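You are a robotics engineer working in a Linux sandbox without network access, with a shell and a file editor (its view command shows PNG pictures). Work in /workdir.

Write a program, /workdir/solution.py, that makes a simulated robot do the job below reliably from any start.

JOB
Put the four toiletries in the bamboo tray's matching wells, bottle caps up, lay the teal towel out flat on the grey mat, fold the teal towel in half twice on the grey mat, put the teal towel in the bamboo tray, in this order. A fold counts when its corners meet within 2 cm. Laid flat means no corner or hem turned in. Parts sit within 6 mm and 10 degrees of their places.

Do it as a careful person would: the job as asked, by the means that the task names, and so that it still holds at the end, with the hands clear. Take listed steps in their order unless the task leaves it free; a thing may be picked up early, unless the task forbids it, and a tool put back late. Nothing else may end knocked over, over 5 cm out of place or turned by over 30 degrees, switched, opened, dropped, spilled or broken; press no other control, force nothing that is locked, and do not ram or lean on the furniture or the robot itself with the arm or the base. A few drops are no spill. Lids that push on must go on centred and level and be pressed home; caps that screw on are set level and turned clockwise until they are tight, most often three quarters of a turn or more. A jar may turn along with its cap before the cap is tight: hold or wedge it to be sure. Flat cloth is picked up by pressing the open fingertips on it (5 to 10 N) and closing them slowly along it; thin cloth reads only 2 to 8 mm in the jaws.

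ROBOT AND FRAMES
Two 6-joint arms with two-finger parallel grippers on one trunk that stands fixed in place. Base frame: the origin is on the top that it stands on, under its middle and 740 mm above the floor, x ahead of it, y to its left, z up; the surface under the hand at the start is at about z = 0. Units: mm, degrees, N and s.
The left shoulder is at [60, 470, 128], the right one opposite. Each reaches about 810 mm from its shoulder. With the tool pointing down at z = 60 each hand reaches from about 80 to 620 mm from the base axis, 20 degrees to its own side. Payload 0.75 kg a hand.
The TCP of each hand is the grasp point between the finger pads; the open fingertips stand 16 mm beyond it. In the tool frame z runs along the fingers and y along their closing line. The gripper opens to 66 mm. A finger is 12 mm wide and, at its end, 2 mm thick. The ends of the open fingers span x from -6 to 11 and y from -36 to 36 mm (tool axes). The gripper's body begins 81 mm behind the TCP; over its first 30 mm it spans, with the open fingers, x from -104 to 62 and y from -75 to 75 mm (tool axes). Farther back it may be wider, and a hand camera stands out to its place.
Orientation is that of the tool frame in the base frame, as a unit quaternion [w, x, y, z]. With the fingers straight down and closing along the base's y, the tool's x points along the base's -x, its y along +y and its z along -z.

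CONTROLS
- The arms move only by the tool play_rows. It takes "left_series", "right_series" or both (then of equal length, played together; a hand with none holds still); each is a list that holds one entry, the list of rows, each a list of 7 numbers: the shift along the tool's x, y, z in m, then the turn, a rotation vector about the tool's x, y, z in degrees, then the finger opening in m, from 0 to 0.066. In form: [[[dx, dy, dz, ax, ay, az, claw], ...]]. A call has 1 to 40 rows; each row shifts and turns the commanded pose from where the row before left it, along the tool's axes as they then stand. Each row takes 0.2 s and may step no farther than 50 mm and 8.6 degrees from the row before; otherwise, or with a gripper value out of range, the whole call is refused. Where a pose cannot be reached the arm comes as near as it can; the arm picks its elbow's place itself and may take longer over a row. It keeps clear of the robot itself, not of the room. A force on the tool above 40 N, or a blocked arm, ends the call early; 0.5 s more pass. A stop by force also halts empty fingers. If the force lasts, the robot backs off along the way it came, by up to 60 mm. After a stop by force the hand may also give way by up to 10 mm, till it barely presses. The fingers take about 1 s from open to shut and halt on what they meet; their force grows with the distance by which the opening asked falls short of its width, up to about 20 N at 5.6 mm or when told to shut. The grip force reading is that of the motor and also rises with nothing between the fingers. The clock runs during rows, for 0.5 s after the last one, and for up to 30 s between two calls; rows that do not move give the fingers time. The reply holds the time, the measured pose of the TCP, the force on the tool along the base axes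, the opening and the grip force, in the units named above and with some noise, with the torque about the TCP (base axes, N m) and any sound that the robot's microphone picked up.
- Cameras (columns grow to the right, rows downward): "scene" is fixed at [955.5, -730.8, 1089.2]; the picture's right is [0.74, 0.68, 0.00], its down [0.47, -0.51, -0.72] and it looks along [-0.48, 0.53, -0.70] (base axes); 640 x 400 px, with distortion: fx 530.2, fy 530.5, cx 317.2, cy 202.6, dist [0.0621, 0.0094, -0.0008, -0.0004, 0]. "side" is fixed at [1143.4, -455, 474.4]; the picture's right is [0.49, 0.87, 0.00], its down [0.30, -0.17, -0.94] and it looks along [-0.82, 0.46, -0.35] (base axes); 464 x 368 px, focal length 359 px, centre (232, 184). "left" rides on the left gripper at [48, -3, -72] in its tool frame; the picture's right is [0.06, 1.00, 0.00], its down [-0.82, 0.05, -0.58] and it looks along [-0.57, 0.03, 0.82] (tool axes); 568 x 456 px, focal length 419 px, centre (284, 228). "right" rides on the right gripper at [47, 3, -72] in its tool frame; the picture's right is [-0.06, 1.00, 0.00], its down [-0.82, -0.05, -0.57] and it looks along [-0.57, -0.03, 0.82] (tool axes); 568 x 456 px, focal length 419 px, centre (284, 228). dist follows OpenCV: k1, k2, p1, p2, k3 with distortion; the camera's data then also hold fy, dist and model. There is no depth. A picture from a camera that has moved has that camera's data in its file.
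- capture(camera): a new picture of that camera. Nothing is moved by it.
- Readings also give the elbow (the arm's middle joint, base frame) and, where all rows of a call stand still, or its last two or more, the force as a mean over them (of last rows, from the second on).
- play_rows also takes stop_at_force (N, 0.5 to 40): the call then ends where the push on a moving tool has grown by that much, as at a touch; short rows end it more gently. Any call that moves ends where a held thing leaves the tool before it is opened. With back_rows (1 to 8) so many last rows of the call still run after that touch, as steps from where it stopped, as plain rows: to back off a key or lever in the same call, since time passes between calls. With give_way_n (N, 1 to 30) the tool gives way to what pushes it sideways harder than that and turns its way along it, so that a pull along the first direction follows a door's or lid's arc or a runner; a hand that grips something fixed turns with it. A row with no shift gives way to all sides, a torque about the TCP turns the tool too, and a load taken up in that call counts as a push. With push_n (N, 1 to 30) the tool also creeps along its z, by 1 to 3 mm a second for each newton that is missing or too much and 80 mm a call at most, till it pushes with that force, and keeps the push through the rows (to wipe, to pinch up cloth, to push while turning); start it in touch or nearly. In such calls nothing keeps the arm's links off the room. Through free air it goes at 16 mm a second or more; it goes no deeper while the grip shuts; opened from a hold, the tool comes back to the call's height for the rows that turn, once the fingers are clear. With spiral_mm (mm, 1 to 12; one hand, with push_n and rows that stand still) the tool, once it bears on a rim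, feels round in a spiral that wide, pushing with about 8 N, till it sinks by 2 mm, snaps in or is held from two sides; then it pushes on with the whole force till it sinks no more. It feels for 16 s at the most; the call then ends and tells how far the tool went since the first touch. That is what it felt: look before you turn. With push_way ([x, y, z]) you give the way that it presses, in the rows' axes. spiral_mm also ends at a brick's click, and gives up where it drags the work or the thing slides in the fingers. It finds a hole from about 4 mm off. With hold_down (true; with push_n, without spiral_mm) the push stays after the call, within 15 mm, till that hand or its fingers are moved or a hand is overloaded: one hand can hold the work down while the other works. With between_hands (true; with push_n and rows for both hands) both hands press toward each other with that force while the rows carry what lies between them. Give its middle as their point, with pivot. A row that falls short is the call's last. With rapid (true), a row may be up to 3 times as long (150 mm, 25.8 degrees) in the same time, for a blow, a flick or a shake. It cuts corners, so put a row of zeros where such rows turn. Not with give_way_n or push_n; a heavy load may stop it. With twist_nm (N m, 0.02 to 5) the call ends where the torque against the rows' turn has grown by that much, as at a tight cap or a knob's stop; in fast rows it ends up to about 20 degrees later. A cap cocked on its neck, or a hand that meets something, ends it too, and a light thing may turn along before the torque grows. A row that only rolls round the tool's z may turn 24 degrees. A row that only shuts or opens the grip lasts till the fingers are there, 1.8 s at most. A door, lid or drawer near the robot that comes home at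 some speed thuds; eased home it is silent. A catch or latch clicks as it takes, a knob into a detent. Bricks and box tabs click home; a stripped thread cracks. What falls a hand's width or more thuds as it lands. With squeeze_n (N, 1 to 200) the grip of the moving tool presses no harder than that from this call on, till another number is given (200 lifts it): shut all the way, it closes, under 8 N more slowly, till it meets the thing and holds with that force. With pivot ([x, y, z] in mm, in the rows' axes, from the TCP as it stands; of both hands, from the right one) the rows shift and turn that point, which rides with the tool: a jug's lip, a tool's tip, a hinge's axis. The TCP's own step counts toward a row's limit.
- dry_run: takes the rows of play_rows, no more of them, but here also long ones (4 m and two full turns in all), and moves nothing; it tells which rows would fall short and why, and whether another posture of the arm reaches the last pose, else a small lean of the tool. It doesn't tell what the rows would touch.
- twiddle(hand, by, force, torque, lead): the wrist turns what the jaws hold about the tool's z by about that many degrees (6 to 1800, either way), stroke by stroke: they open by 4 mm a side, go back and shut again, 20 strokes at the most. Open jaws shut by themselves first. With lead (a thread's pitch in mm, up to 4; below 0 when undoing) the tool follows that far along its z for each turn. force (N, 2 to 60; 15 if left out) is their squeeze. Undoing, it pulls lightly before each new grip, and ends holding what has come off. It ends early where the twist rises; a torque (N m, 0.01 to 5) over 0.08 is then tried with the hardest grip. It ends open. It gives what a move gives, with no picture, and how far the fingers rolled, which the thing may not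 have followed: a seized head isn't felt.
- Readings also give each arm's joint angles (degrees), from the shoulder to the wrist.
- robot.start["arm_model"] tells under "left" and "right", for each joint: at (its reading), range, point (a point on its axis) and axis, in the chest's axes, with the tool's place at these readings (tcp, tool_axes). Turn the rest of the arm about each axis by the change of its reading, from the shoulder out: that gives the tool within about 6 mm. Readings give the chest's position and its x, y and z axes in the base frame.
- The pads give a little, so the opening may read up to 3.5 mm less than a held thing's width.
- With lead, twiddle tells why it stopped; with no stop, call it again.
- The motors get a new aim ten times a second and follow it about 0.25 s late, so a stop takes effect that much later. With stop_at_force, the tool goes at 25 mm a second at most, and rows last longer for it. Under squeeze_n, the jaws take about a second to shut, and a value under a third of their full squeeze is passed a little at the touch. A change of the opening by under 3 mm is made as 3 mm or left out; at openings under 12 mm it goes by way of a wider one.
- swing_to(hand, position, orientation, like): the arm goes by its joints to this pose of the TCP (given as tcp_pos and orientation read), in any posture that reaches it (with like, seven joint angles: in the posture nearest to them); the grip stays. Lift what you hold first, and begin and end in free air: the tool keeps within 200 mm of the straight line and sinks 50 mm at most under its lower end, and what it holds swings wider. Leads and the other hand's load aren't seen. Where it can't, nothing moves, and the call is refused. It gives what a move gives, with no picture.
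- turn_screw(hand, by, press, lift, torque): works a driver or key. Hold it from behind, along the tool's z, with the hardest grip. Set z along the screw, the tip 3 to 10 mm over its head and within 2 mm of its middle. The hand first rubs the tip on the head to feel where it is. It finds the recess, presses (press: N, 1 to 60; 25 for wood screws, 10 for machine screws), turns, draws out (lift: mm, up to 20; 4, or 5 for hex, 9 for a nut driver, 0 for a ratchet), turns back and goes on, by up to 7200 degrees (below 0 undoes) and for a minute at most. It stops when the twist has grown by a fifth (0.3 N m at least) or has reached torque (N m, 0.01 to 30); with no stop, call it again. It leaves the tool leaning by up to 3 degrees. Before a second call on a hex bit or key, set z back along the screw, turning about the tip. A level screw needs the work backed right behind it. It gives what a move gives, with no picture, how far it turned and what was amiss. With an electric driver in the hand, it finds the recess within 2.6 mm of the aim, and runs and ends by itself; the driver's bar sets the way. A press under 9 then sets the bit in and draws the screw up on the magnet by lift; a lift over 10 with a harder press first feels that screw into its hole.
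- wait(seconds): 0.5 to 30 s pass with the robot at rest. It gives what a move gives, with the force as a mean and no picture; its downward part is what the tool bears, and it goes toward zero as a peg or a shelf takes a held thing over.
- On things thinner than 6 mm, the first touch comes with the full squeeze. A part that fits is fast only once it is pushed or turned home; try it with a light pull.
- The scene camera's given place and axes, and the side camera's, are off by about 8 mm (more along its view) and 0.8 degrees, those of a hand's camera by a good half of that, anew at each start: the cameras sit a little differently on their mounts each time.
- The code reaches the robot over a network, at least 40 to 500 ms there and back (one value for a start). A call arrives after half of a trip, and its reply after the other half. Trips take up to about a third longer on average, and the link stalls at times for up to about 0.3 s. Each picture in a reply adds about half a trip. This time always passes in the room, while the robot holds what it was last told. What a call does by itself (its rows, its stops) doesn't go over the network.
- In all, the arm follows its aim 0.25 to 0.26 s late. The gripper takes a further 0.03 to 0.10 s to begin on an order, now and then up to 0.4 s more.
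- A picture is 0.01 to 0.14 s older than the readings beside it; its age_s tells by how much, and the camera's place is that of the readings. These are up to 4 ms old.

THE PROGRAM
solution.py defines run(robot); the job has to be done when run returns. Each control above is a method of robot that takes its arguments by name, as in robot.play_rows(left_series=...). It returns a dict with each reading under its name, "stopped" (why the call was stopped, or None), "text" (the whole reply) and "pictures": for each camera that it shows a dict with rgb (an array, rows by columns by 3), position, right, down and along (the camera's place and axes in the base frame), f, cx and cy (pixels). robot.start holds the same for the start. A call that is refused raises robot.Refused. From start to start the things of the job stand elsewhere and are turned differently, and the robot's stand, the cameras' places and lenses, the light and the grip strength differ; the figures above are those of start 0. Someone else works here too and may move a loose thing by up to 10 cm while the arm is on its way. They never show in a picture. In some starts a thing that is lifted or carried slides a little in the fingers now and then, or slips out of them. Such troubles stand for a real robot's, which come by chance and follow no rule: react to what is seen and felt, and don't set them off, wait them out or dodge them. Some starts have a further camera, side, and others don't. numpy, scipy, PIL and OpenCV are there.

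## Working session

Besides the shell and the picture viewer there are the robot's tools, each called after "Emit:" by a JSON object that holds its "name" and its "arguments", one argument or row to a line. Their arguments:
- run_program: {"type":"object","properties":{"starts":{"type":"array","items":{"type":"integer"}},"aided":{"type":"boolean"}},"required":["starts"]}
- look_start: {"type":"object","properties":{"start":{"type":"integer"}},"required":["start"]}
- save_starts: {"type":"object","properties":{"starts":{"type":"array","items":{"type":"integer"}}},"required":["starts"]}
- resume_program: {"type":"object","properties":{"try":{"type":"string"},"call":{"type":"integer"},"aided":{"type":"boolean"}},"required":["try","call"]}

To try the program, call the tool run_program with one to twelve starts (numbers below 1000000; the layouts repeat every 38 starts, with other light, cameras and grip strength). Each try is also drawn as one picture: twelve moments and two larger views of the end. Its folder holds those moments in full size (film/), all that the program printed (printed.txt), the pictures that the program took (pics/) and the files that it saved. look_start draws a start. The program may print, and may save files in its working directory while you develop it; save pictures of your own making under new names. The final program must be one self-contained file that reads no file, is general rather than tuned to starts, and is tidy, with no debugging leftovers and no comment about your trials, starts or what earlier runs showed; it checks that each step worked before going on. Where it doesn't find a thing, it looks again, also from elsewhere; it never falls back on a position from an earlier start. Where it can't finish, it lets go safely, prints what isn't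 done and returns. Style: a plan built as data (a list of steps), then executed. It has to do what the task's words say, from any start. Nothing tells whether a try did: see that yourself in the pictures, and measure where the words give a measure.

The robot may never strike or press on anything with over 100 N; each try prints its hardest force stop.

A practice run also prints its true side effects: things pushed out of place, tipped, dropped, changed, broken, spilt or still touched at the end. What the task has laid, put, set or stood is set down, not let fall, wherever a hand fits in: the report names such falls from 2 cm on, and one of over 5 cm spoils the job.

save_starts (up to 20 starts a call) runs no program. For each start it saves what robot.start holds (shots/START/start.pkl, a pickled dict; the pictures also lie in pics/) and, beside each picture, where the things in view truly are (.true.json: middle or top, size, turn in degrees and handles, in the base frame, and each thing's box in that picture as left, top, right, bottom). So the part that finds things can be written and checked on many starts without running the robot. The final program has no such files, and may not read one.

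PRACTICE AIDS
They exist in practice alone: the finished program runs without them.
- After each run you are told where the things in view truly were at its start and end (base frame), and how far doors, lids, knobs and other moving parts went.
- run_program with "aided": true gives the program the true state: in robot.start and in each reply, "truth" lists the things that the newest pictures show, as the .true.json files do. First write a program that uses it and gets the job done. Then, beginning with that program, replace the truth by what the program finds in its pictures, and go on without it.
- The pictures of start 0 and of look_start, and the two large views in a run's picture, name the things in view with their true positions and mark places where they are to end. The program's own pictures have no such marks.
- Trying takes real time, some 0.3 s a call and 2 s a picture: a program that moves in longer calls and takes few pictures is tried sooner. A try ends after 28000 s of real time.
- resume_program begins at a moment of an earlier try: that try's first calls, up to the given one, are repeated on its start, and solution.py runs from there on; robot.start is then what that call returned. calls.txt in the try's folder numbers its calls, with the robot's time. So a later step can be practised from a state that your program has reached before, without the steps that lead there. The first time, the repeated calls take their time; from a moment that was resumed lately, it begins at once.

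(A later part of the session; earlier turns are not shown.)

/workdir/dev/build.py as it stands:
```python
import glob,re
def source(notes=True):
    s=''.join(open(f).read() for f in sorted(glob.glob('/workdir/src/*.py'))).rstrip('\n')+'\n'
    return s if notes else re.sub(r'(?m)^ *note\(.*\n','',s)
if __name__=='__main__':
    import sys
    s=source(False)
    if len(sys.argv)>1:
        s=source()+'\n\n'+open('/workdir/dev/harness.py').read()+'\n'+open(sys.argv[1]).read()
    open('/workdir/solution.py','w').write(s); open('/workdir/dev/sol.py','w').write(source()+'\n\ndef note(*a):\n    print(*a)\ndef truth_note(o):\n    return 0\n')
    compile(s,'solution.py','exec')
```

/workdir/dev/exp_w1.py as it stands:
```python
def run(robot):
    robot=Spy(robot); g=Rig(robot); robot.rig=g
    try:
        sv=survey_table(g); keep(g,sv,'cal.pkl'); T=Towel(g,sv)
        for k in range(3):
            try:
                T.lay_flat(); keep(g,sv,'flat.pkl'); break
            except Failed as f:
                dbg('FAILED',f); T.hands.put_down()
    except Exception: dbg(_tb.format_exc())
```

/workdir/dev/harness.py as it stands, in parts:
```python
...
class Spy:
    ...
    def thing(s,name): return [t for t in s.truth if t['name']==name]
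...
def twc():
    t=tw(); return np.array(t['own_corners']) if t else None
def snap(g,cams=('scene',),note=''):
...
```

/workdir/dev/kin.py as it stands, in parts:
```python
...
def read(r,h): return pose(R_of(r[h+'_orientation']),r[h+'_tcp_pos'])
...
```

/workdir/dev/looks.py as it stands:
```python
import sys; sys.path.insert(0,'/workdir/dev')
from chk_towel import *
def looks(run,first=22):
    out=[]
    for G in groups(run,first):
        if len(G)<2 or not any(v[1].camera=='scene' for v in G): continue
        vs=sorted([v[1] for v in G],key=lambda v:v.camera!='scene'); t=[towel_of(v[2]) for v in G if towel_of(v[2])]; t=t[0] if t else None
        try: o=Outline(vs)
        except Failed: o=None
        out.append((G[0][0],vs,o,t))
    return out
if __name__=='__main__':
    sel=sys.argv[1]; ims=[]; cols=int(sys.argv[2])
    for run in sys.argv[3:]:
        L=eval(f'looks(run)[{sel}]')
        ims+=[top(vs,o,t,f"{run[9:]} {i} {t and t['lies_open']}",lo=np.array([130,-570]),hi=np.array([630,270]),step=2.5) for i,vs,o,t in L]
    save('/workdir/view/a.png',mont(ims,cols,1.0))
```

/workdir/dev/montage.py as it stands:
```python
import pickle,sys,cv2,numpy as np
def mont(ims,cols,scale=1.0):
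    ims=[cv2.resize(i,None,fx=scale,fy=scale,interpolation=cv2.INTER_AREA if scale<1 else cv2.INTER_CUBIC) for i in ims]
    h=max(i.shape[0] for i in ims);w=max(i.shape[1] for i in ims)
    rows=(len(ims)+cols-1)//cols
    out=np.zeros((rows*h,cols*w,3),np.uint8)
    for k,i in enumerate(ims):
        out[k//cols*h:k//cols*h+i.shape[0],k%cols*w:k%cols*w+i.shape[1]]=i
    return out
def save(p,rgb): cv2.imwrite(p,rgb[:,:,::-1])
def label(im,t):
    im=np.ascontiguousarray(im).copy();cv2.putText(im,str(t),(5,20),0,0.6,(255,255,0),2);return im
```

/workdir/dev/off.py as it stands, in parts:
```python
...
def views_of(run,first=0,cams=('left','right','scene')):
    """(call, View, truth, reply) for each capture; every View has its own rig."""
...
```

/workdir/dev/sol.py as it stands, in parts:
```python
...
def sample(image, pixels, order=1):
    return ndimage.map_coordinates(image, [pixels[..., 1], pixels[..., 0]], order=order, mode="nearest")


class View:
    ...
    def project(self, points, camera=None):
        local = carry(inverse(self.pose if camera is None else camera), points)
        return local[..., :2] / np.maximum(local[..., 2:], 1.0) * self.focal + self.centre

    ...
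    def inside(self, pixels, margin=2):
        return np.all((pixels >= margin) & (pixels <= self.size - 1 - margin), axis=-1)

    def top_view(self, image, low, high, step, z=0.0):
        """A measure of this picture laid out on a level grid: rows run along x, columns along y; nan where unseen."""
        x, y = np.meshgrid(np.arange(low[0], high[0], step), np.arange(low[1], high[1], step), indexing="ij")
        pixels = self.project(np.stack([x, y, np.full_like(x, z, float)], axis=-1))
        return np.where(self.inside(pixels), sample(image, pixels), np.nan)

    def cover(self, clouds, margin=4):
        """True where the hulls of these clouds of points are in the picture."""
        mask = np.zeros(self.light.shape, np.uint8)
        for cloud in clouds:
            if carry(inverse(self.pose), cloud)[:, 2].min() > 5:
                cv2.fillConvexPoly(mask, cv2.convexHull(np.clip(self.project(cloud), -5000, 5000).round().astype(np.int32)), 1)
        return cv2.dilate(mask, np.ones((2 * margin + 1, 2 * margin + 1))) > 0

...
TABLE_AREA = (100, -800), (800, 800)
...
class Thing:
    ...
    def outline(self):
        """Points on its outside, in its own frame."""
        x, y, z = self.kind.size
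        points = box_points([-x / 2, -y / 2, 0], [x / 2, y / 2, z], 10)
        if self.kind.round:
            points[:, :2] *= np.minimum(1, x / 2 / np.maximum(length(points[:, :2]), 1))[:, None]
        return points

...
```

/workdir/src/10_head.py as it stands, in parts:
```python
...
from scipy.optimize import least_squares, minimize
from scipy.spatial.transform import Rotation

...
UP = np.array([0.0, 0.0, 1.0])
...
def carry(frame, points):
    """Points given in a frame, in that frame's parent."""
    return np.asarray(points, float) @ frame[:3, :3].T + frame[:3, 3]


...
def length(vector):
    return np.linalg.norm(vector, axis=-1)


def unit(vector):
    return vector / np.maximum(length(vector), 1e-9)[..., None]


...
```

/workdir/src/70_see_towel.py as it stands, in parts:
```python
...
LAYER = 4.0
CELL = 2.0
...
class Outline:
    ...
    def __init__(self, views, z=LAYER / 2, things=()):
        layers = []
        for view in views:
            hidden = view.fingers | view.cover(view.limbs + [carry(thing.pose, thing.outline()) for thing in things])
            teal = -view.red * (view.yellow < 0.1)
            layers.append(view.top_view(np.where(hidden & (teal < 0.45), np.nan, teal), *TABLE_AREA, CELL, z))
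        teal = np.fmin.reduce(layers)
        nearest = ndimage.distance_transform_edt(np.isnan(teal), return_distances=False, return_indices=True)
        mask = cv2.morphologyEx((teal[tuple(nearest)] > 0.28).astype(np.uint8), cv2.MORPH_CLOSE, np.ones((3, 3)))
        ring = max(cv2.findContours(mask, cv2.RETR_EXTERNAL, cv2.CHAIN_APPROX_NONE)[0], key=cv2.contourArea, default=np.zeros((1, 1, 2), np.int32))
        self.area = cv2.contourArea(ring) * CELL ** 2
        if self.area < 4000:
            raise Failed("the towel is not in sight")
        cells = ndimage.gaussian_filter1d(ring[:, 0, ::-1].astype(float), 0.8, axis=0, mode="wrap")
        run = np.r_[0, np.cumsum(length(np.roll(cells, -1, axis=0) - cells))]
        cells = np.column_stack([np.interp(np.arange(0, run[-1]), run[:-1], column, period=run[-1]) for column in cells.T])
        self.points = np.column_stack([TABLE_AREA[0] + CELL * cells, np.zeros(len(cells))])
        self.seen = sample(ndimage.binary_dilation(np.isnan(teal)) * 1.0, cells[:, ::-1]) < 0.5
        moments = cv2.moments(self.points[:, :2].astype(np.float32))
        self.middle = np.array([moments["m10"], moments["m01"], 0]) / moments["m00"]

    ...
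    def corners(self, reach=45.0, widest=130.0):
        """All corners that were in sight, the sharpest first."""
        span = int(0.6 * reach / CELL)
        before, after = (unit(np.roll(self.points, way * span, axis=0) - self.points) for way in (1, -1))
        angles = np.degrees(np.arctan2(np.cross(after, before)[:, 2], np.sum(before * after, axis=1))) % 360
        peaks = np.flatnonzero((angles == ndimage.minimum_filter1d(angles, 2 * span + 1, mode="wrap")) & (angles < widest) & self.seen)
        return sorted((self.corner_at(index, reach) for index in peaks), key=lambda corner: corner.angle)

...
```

View /workdir/view/a.png

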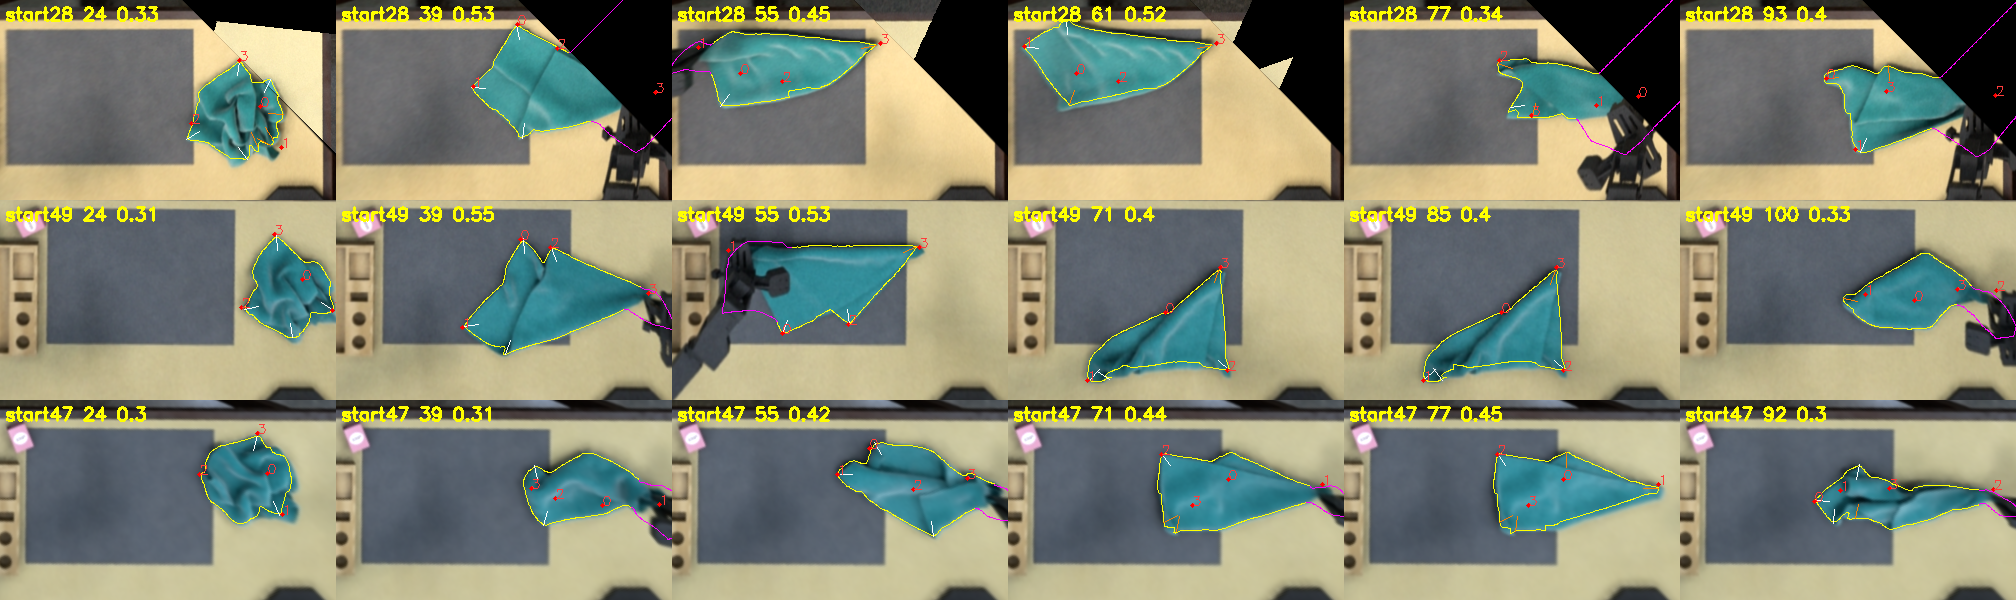

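```bash
cd /workdir && cat dev/exp_c1.py dev/exp_c2.py dev/exp_c3.py dev/exp_c4.py dev/exp_c5.py dev/exp_c6.py dev/cl.py | cut -c1-260
```

```text
def run(robot):
    robot=Spy(robot); g=Rig(robot); robot.rig=g
    sv=survey_table(g); M=sv.mat[:3,3]
    dbg('mat',sv.mat_place,'tray',sv.tray_place,np.median(abs(sv.misfit)),len(sv.misfit)); dbg([t for t in robot.start['truth'] if t['name'] in('grey mat','bamboo tray')])
    for h in HANDS: dbg(h,g.arms[h].errors)
    g.move({'left':pose(pointing(0,0),M+[-100,250,200]),'right':g.arms['right'].reaching([340,-300,280],pointing(0,-25))},rest=1)
    keep(g,sv)
    snap(g,('right','scene'))
    C=twc(); ctr=np.array(tw()['centre']); c=C[3]; d=unit(at_height(ctr-c,0))
    # touch test on the mat with both hands
    g.move({'left':pose(pointing(0,0),M+[-50,200,40])},rest=1); g.settle({'left':pose(pointing(0,0),M+[-50,200,26])}); st(g,'left','above')
    for k in range(2):
        g.grip({'left':66},1.0,push_n=7); st(g,'left','push'); dbg(SPY.last['text'])
    g.take(robot.wait(seconds=1)); st(g,'left','wait')
    g.move({'left':pose(pointing(0,0),M+[-50,200,60])},rest=1); st(g,'left','up')
    g.move({'left':pose(pointing(0,0),M+[-100,250,200])},rest=1); st(g,'left','up')
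    p=at_height(c+d*30,0); yaw=wrapped(heading(-d))
    R=pointing(yaw,0)
    T=pose(R,p+[0,0,16+3]-R[:,0]*4)
    g.move({'right':[g.arms['right'].reaching(T[:3,3]+[0,0,120],R),shifted(T,[0,0,40])]},openings={'right':40},rest=1); snap(g,('right',))
    g.settle({'right':shifted(T,[0,0,8])}); st(g,'right','above')
    g.grip({'right':40},1.6,push_n=7); st(g,'right','push'); snap(g,('right',))
    g.grip({'right':0},2.4,push_n=7); st(g,'right','shut'); snap(g,('right','scene'))
    g.move({'right':shifted(T,[0,0,60])},speed=60,rest=1); st(g,'right','lift'); snap(g,('right','scene'))
    g.move({'right':g.arms['right'].reaching([420,-280,250],R)},speed=100,rest=1); st(g,'right','lift'); snap(g,('right','scene'))
    g.move({'right':g.arms['right'].reaching([400,-180,450],R)},speed=100,rest=3); st(g,'right','lift'); snap(g,('right','scene','side'))
    keep(g,sv,'state2.pkl')
def run(robot):
    robot=Spy(robot); g,sv,_=restore(robot,'/workdir/runs/008_start0/state.pkl'); M=sv.mat[:3,3]
    snap(g)
    C=twc(); ctr=np.array(tw()['centre']); c=C[3]; d=unit(at_height(ctr-c,0))
    p=at_height(c+d*32,1); R=pinch_rot(g,'right',p,heading(-d))
    pinch(g,{'right':(p,R)},opening=36,push=4,pics=('right',)); snap(g,('right',))
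    go(g,{'right':[([450,-250,250],R),([400,-50,480],pointing(45,0)),([400,20,510],pointing(45,0))]},rest=3); st(g,'right'); snap(g,('scene','side'))
    go(g,{'right':[([400,-100,400],pointing(45,0)),([400,-300,150],pointing(-45,0)),([400,-430,60],pointing(-90,0)),([400,-480,40],pointing(-90,0))]},rest=1); snap(g,('scene','side'))
    go(g,{'left':[([330,60,220],pointing(0,-10))]},rest=1); snap(g,('left',))
    keep(g,sv)
def run(robot):
    robot=Spy(robot); g,sv,_=restore(robot,'/workdir/runs/010_start0/state.pkl'); M=sv.mat[:3,3]
    snap(g)
    C=twc(); c=C[1]; d=unit(at_height(C[3]-c,0))
    p=at_height(c+d*30,3); R=pinch_rot(g,'left',p,heading(-d))
    pinch(g,{'left':(p,R)},opening=40,push=7,pics=('left',)); snap(g,('left',))
    Rr=g.arms['right'].pose[:3,:3]; 
    L=pointing(90,0); Rr=pointing(-90,0)
    go(g,{'right':[([380,-380,200],Rr),([330,-245,300],Rr)],'left':[([370,0,200],L),([330,185,300],L)]},rest=2); snap(g,('scene','side'))
    go(g,{'right':[([300,-245,200],Rr),([400,-245,100],Rr),([520,-245,30],Rr)],'left':[([300,185,200],L),([400,185,100],L),([520,185,30],L)]},rest=1); snap(g,('scene','side'))
    keep(g,sv)
def run(robot):
    robot=Spy(robot); g,sv,_=restore(robot,'/workdir/runs/011_start0/state.pkl'); M=sv.mat[:3,3]
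    go(g,{h:[(at_height(g.arms[h].tip[:3,3],8)+[-10,0,0],g.arms[h].pose[:3,:3])] for h in HANDS},speed=60)
    release(g,HANDS,up=100); snap(g,('left','right'))
    C=twc(); S={}
    for h,i in (('right',3),('left',0)):
        d=bis(C,i) if i==0 else unit(at_height(C[1]-C[3],0)+[-100,0,0]); p=at_height(C[i]+d*32,1); S[h]=(p,rot_for(g,h,p,heading(d)))
    pinch(g,S,opening=36,push=7,pics=('left','right')); snap(g,('left','right'))
    L=pointing(-45,0); Rr=pointing(45,0); w=178; y=M[1]; x0=M[0]-145+22
    go(g,{'right':[([480,y-w-20,200],Rr),([520,y-w,330],Rr)],'left':[([400,y+w-40,200],L),([520,y+w,330],L)]},rest=3); snap(g,('scene','side'))
    way=[(520,270),(400,170),(x0+60,50),(x0,15)]
    go(g,{'right':[([x,y-w,z],Rr) for x,z in way],'left':[([x,y+w,z],L) for x,z in way]},rest=1); snap(g,('scene','side'))
    keep(g,sv,'held.pkl')
    release(g,HANDS,up=100); snap(g,('left','right'))
    overview(g,M)
    keep(g,sv)
def run(robot):
    robot=Spy(robot); g,sv,_=restore(robot,'/workdir/runs/013_start0/state.pkl'); M=sv.mat[:3,3]
    go(g,{'left':[(M+[0,170,170],pointing(-45,-10))],'right':[(M+[0,-170,170],pointing(45,-10))]},speed=200,rest=1); snap(g,('left','right'))
    C=twc(); S={}
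    for h,i in (('right',2),('left',1)):
        d=bis(C,i); p=at_height(C[i]+d*32,1); S[h]=(p,rot_for(g,h,p,heading(-d)))
    pinch(g,S,opening=36,push=7,pics=('left','right')); snap(g,('left','right'))
    L=pointing(45,0); Rr=pointing(-45,0); w=181; y=M[1]; x1=M[0]+140-22
    way=[(400,150),(300,290),(170,290)]
    go(g,{'right':[([x,y-w,z],Rr) for x,z in way],'left':[([x,y+w,z],L) for x,z in way]},rest=3); snap(g,('scene','side'))
    way=[(180,255),(x1-60,35),(x1,8)]
    go(g,{'right':[([x,y-w,z],Rr) for x,z in way],'left':[([x,y+w,z],L) for x,z in way]},rest=1); snap(g,('scene','side'))
    keep(g,sv,'held.pkl')
    release(g,HANDS,up=100); snap(g,('left','right'))
    overview(g,M)
    keep(g,sv)
def run(robot):
    robot=Spy(robot); g,sv,_=restore(robot,'/workdir/runs/013_start0/state.pkl'); M=sv.mat[:3,3]
    snap(g); C=twc(); S={}
    for h,i in (('right',2),('left',1)):
        d=bis(C,i); p=at_height(C[i]+d*37,1); S[h]=(p,rot_for(g,h,p,heading(-d)))
    pinch(g,S)
    L=pointing(45,0); Rr=pointing(-45,0); w=178; y=M[1]; x1=M[0]+140-26
    way=[(400,150),(300,290),(170,290)]
    go(g,{'right':[([x,y-w,z],Rr) for x,z in way],'left':[([x,y+w,z],L) for x,z in way]},rest=3); snap(g,('side',))
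    way=[(180,255),(x1-60,35),(x1,8)]
    go(g,{'right':[([x,y-w,z],Rr) for x,z in way],'left':[([x,y+w,z],L) for x,z in way]},rest=1); snap(g,('side',))
    release(g,HANDS,up=100); snap(g,('scene',))
    keep(g,sv,'flat.pkl')
    C=twc(); S={}; E={}
    for h,i,j in (('right',2,3),('left',1,0)):
        d=bis(C,i); p=at_height(C[i]+d*37,1); S[h]=(p,rot_for(g,h,p,heading(-d))); E[h]=at_height(C[j]+bis(C,j)*37,0)
    pinch(g,S)
    ways={}
    for h in HANDS:
        a=S[h][0]; b=E[h]; y0=45 if h=='left' else -45; y1=y0 if h=='left' else -135
        ways[h]=[(at_height(a+(b-a)*s,z),turn([0,-25*s,0])@pointing(y0+(y1-y0)*s)) for s,z in ((0.15,65),(0.5,100),(0.85,65),(1,22))]
    go(g,ways,speed=100,rest=1); snap(g,('side','scene','left','right'))
    keep(g,sv,'foldheld.pkl')
    release(g,HANDS,up=100); snap(g,('left','right'))
    overview(g,M)
    keep(g,sv)
def tool_at(g,h,p,R,spare=4):
    a=g.arms[h]
    axis = along(heading(np.subtract(p, a.shoulder)) - 90.0)
    for lean in sorted(range(-60,100,2),key=abs):
        Ts=[pose(turn((lean-l)*axis)@R,p)@inverse(TIP) for l in (0,spare,-spare)]
        qs=[a.solve(T) for T in Ts]
        if all(q is not None and abs(q[3])<np.radians(85) for q in qs): return Ts[0]
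    raise Failed(f'{h} {p}')
def pinch_rot(g,h,p,yaw,lean0=0,both=True):
    a=g.arms[h]; best=None
    for yw in (yaw,yaw+180)[:1+both]:
        for lean in range(-50,51,2):
            R=pointing(yw,lean); qs=[a.solve(pose(R,p+[0,0,dz])@inverse(TIP)) for dz in (-5,45)]
            if any(q is None for q in qs): continue
            c=abs(lean-lean0*(1 if yw==yaw else -1))+0.05*abs(np.degrees(qs[0][5]-qs[0][0]))+max(0,50-np.degrees(qs[1][2]))*0.7
            if best is None or c<best[0]: best=(c,R,wrapped(yw),lean)
    dbg('pinch rot',h,p,best[2:])
    return best[1]
def shut(g,hands,step=8.0,push=7):
    for k in range(5):
        for h in hands: g.arms[h].opening=min(g.arms[h].opening if k==0 else 66,g.arms[h].gap)
        o=max(g.arms[h].opening for h in hands); n=int(round((o-12)/step))
        s=g.grip({h:min(12,g.arms[h].opening) for h in hands},0.2*n) if n>0 else None
        s=s or g.grip({h:0 for h in hands})
        if not s: return
        for h in hands: g.arms[h].opening=min(66,g.arms[h].gap)
        if max(g.arms[h].gap for h in hands)>9: g.press(hands,push)
def pinch(g,spots,opening=50,push=7,pics=(),high=90,step=8.0):
    T={h:pose(R,p)@inverse(TIP) for h,(p,R) in spots.items()}
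    g.move({h:[tool_at(g,h,at_height(p,max(high,p[2]+60)),R),tool_at(g,h,p+[0,0,35],R,0),shifted(T[h],[0,0,14])] for h,(p,R) in spots.items()},openings={h:(opening[h] if isinstance(opening,dict) else opening) for h in T})
    todo=list(T)
    for attempt in range(3):
        g.move({h:T[h] for h in todo},speed=40,push=push,rest=1)
        g.press(todo,push)
        for h in todo: st(g,h,'press'); dbg('off',g.arms[h].pose[:3,3]-T[h][:3,3])
        if pics: snap(g,pics)
        shut(g,todo,step)
        for h in todo: st(g,h,'shut')
        g.move({h:shifted(T[h],[0,0,20]) for h in todo},speed=60)
        for h in todo: st(g,h,'lift')
        todo=[h for h in todo if g.arms[h].gap<2 or g.arms[h].opening>0]
        if not todo: return
        dbg('RETRY',todo); g.grip({h:(opening[h] if isinstance(opening,dict) else opening) for h in todo})
    raise Failed('pinch')
def go(g,ways,speed=120,**k):
    g.move({h:[tool_at(g,h,np.array(p,float),R) for p,R in w] for h,w in ways.items()},speed=speed,**k)
def release(g,hands,opening=40,up=60):
    g.grip({h:opening for h in hands},0.6)
    go(g,{h:[(g.arms[h].tip[:3,3]+[0,0,up],g.arms[h].pose[:3,:3])] for h in hands},speed=80)
def park(g,M,hands=HANDS):
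    P={'left':M+[-130,300,200],'right':M+[-130,-330,200]}
    go(g,{h:[(P[h],pointing(0,0))] for h in hands},speed=200)
def bis(C,i,j=None,k=None):
    return unit(unit(at_height(C[(i+1)%4]-C[i],0))+unit(at_height(C[(i-1)%4]-C[i],0)))
def rot_for(g,h,p,yaw,lean0=0): return pinch_rot(g,h,p,yaw,lean0,both=False)
def overview(g,M,note=''):
    go(g,{'left':[(M+[-60,280,260],pointing(0,0))],'right':[(M+[-60,-300,260],pointing(0,0))]},speed=200,rest=1)
    return snap(g,('scene','side'),note)
```

```bash
cd /workdir && cat > /tmp/a.py <<'E'
import sys; sys.path.insert(0,'/workdir/dev')
from off import *
V=views_of('runs/025_start49',22)
print([(v[0],v[1].camera) for v in V][:16])
ims=[label(np.clip(v[1].rgb*1.3,0,255).astype(np.uint8).copy(),f'{v[0]} {v[1].camera}') for v in V if v[0] in (39,40,55,56)]
V=views_of('runs/012_start0',0) if glob.glob('runs/012_start0/log.pkl') else []
print([(v[0],v[1].camera) for v in V][:16])
ims+=[label(np.clip(v[1].rgb*1.3,0,255).astype(np.uint8).copy(),f'{v[0]} {v[1].camera}') for v in V[:2]]
save('view/a.png',mont(ims,3,1.0))
E
python3 /tmp/a.py; ls runs | tr '\n' ' ' | cut -c1-1500
```

```text
[(22, 'scene'), (24, 'scene'), (25, 'left'), (26, 'right'), (37, 'scene'), (39, 'scene'), (40, 'left'), (53, 'scene'), (55, 'scene'), (56, 'right'), (69, 'scene'), (71, 'scene'), (72, 'left'), (73, 'right'), (83, 'scene'), (85, 'scene')]
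[(5, 'left'), (6, 'right')]
003_start0 004_start0 004_start4 004_start7 005_start1 005_start5 005_start8 006_start0 007_start0 008_start0 009_start0 010_start0 011_start0 012_start0 013_start0 014_start0 015_start0 016_start0 017_start0 018_start0 019_start0 020_start0 021_start0 022_start0 022_start12 022_start24 022_start28 022_start33 022_start5 022_start7 022_start8 023_start1 023_start12 023_start16 023_start19 023_start24 023_start25 023_start28 023_start33 023_start34 023_start5 023_start7 023_start8 024_start1 024_start24 024_start25 024_start28 024_start40 024_start41 024_start42 024_start44 024_start47 024_start48 024_start49 024_start51 025_start1 025_start24 025_start28 025_start40 025_start47 025_start49 
```

View /workdir/view/a.png

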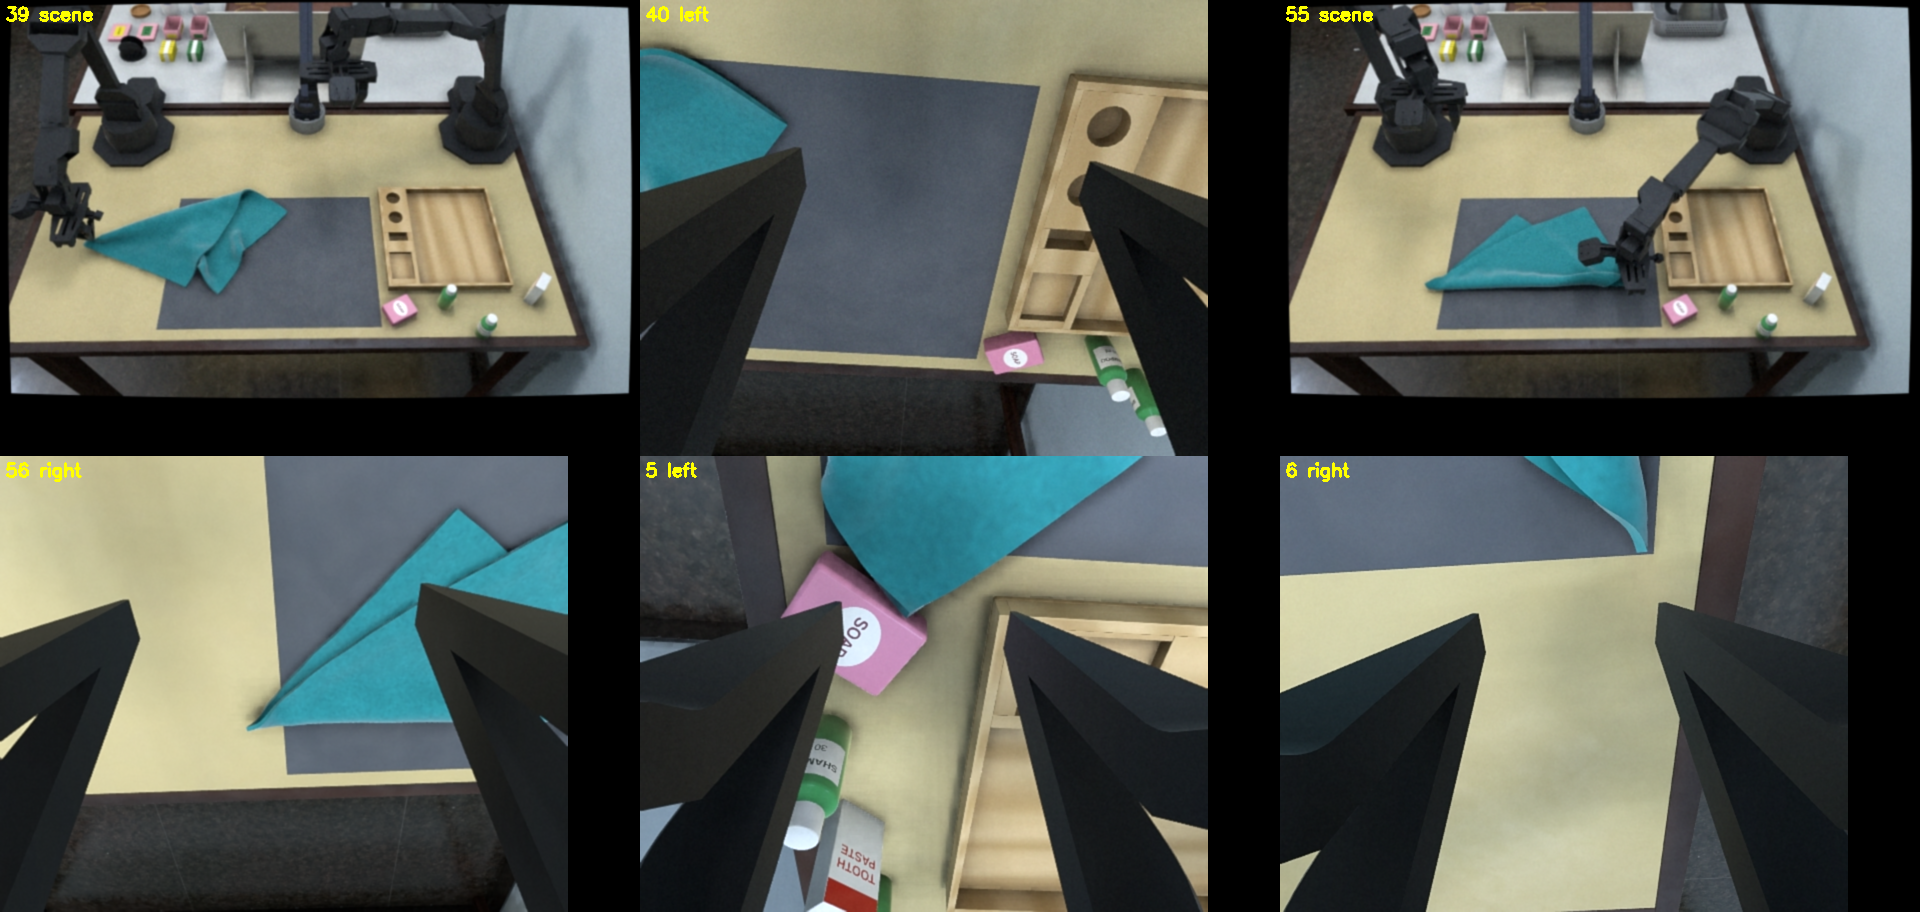

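```bash
cd /workdir && python3 - <<'E'
import re
p='src/70_see_towel.py'; s=open(p).read()
s=s.replace('''        layers = []
        for view in views:
            hidden = view.fingers | view.cover(view.limbs + [carry(thing.pose, thing.outline()) for thing in things])
            teal = -view.red * (view.yellow < 0.1)
            layers.append(view.top_view(np.where(hidden & (teal < 0.45), np.nan, teal), *TABLE_AREA, CELL, z))
''','''        layers, self.shades = [], []
        for view in views:
            hidden = view.fingers | view.cover(view.limbs + [carry(thing.pose, thing.outline()) for thing in things])
            teal = -view.red * (view.yellow < 0.1)
            layers.append(view.top_view(np.where(hidden & (teal < 0.45), np.nan, teal), *TABLE_AREA, CELL, z))
            if view.arm:
                self.shades.append((view, np.where(hidden, np.nan, np.log(view.light + 10))))
''')
s+='''
    def edge_share(self, a, b):
        """Along how much of the way between two points an edge shows: the outline, or the shadow that a layer casts on the next."""
        ahead, aside = np.meshgrid(np.arange(25, length(b - a) - 25, 3.0), np.arange(-36, 36.5, 1.0), indexing="ij")
        strip = a + ahead[..., None] * unit(b - a) + aside[..., None] * np.cross(UP, unit(b - a))
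        strength = np.exp(-(KDTree(self.points).query(strip)[0] / 4) ** 2)
        for view, shade in self.shades:
            pixels = view.project(strip + UP * 2 * LAYER)
            band = ndimage.uniform_filter1d(np.where(view.inside(pixels), sample(shade, pixels), np.nan).astype(float), 1, axis=0)
            dip = np.minimum(np.roll(band, 5, axis=1), np.roll(band, -5, axis=1)) - band
            strength = np.fmax(strength, np.clip(dip / 0.08, 0, 1))
        best = np.where(np.abs(aside[0]) < 14, 0.0, -np.inf)
        for row in strength:
            best = ndimage.maximum_filter1d(best, 3) + row
        return best[np.abs(aside[0]) < 14].max() / len(strength)
'''
s=s.replace("band = ndimage.uniform_filter1d(np.where(view.inside(pixels), sample(shade, pixels), np.nan).astype(float), 1, axis=0)","band = np.where(view.inside(pixels), sample(shade, pixels), np.nan)")
open(p,'w').write(s)
p='src/10_head.py'; s=open(p).read()
s=s.replace("from scipy.spatial.transform","from scipy.spatial import KDTree\nfrom scipy.spatial.transform")
open(p,'w').write(s)
E
python3 dev/build.py dev/exp_w1.py
cat > dev/chk_edge.py <<'E'
import sys; sys.path.insert(0,'/workdir/dev')
from looks import *
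for run in sys.argv[1:]:
    for i,vs,o,t in looks(run):
        if o is None or t is None: continue
        C=np.array(t['own_corners']); cs=o.corners()
        for a,b in itertools.combinations(cs,2):
            d=length(a.point-b.point)
            if 350<d<440:
                ia,ib=[int(np.argmin(length(C[:,:2]-c.point[:2]))) for c in (a,b)]
                print(run[5:],i,len(vs),'d',round(d),'true',(ia,round(length(C[ia,:2]-a.point[:2]))),(ib,round(length(C[ib,:2]-b.point[:2]))),'ang',round(a.angle),round(b.angle),'share',round(o.edge_share(a.point,b.point),2))
E
python3 dev/chk_edge.py runs/025_start*
```

```text
025_start1 41 3 d 373 true (3, 2) (0, 50) ang 46 101 share 0.52
025_start1 41 3 d 370 true (3, 2) (1, 10) ang 46 121 share 0.72
025_start1 95 3 d 382 true (2, 21) (1, 4) ang 63 93 share 0.96
025_start24 39 2 d 401 true (3, 9) (0, 1) ang 77 88 share 0.89
025_start24 39 2 d 407 true (3, 9) (1, 15) ang 77 99 share 0.54
025_start28 55 2 d 419 true (3, 12) (0, 97) ang 48 100 share 0.81
025_start28 61 3 d 371 true (3, 12) (1, 124) ang 47 115 share 0.97
025_start28 61 3 d 386 true (3, 12) (0, 80) ang 47 120 share 0.84
025_start40 39 2 d 431 true (1, 6) (2, 53) ang 95 118 share 0.98
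025_start40 39 2 d 435 true (0, 95) (2, 53) ang 117 118 share 0.51
025_start40 55 2 d 374 true (3, 5) (0, 55) ang 90 92 share 0.95
025_start40 55 2 d 401 true (3, 5) (0, 20) ang 90 137 share 0.72
025_start40 55 2 d 371 true (0, 55) (2, 105) ang 92 137 share 0.55
025_start40 55 2 d 387 true (0, 55) (2, 69) ang 92 140 share 0.64
025_start40 55 2 d 374 true (2, 105) (0, 20) ang 137 137 share 0.38
025_start40 55 2 d 400 true (0, 20) (2, 69) ang 137 140 share 0.15
025_start47 77 3 d 414 true (1, 12) (2, 3) ang 17 86 share 0.84
025_start47 77 3 d 406 true (1, 12) (3, 83) ang 17 131 share 0.79
025_start47 77 3 d 372 true (1, 12) (3, 71) ang 17 156 share 0.99
025_start47 114 3 d 431 true (0, 14) (2, 9) ang 52 58 share 0.83
025_start47 114 3 d 378 true (2, 9) (1, 41) ang 58 117 share 0.63
025_start49 55 2 d 402 true (3, 7) (0, 3) ang 58 92 share 0.86
025_start49 71 3 d 391 true (3, 4) (1, 57) ang 51 79 share 0.77
025_start49 71 3 d 430 true (3, 4) (1, 5) ang 51 80 share 0.84
025_start49 71 3 d 351 true (2, 4) (1, 5) ang 68 80 share 0.94
025_start49 85 3 d 426 true (3, 9) (1, 5) ang 48 79 share 0.84
025_start49 85 3 d 393 true (3, 9) (1, 50) ang 48 111 share 0.77
025_start49 85 3 d 351 true (2, 4) (1, 5) ang 68 79 share 0.93
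```

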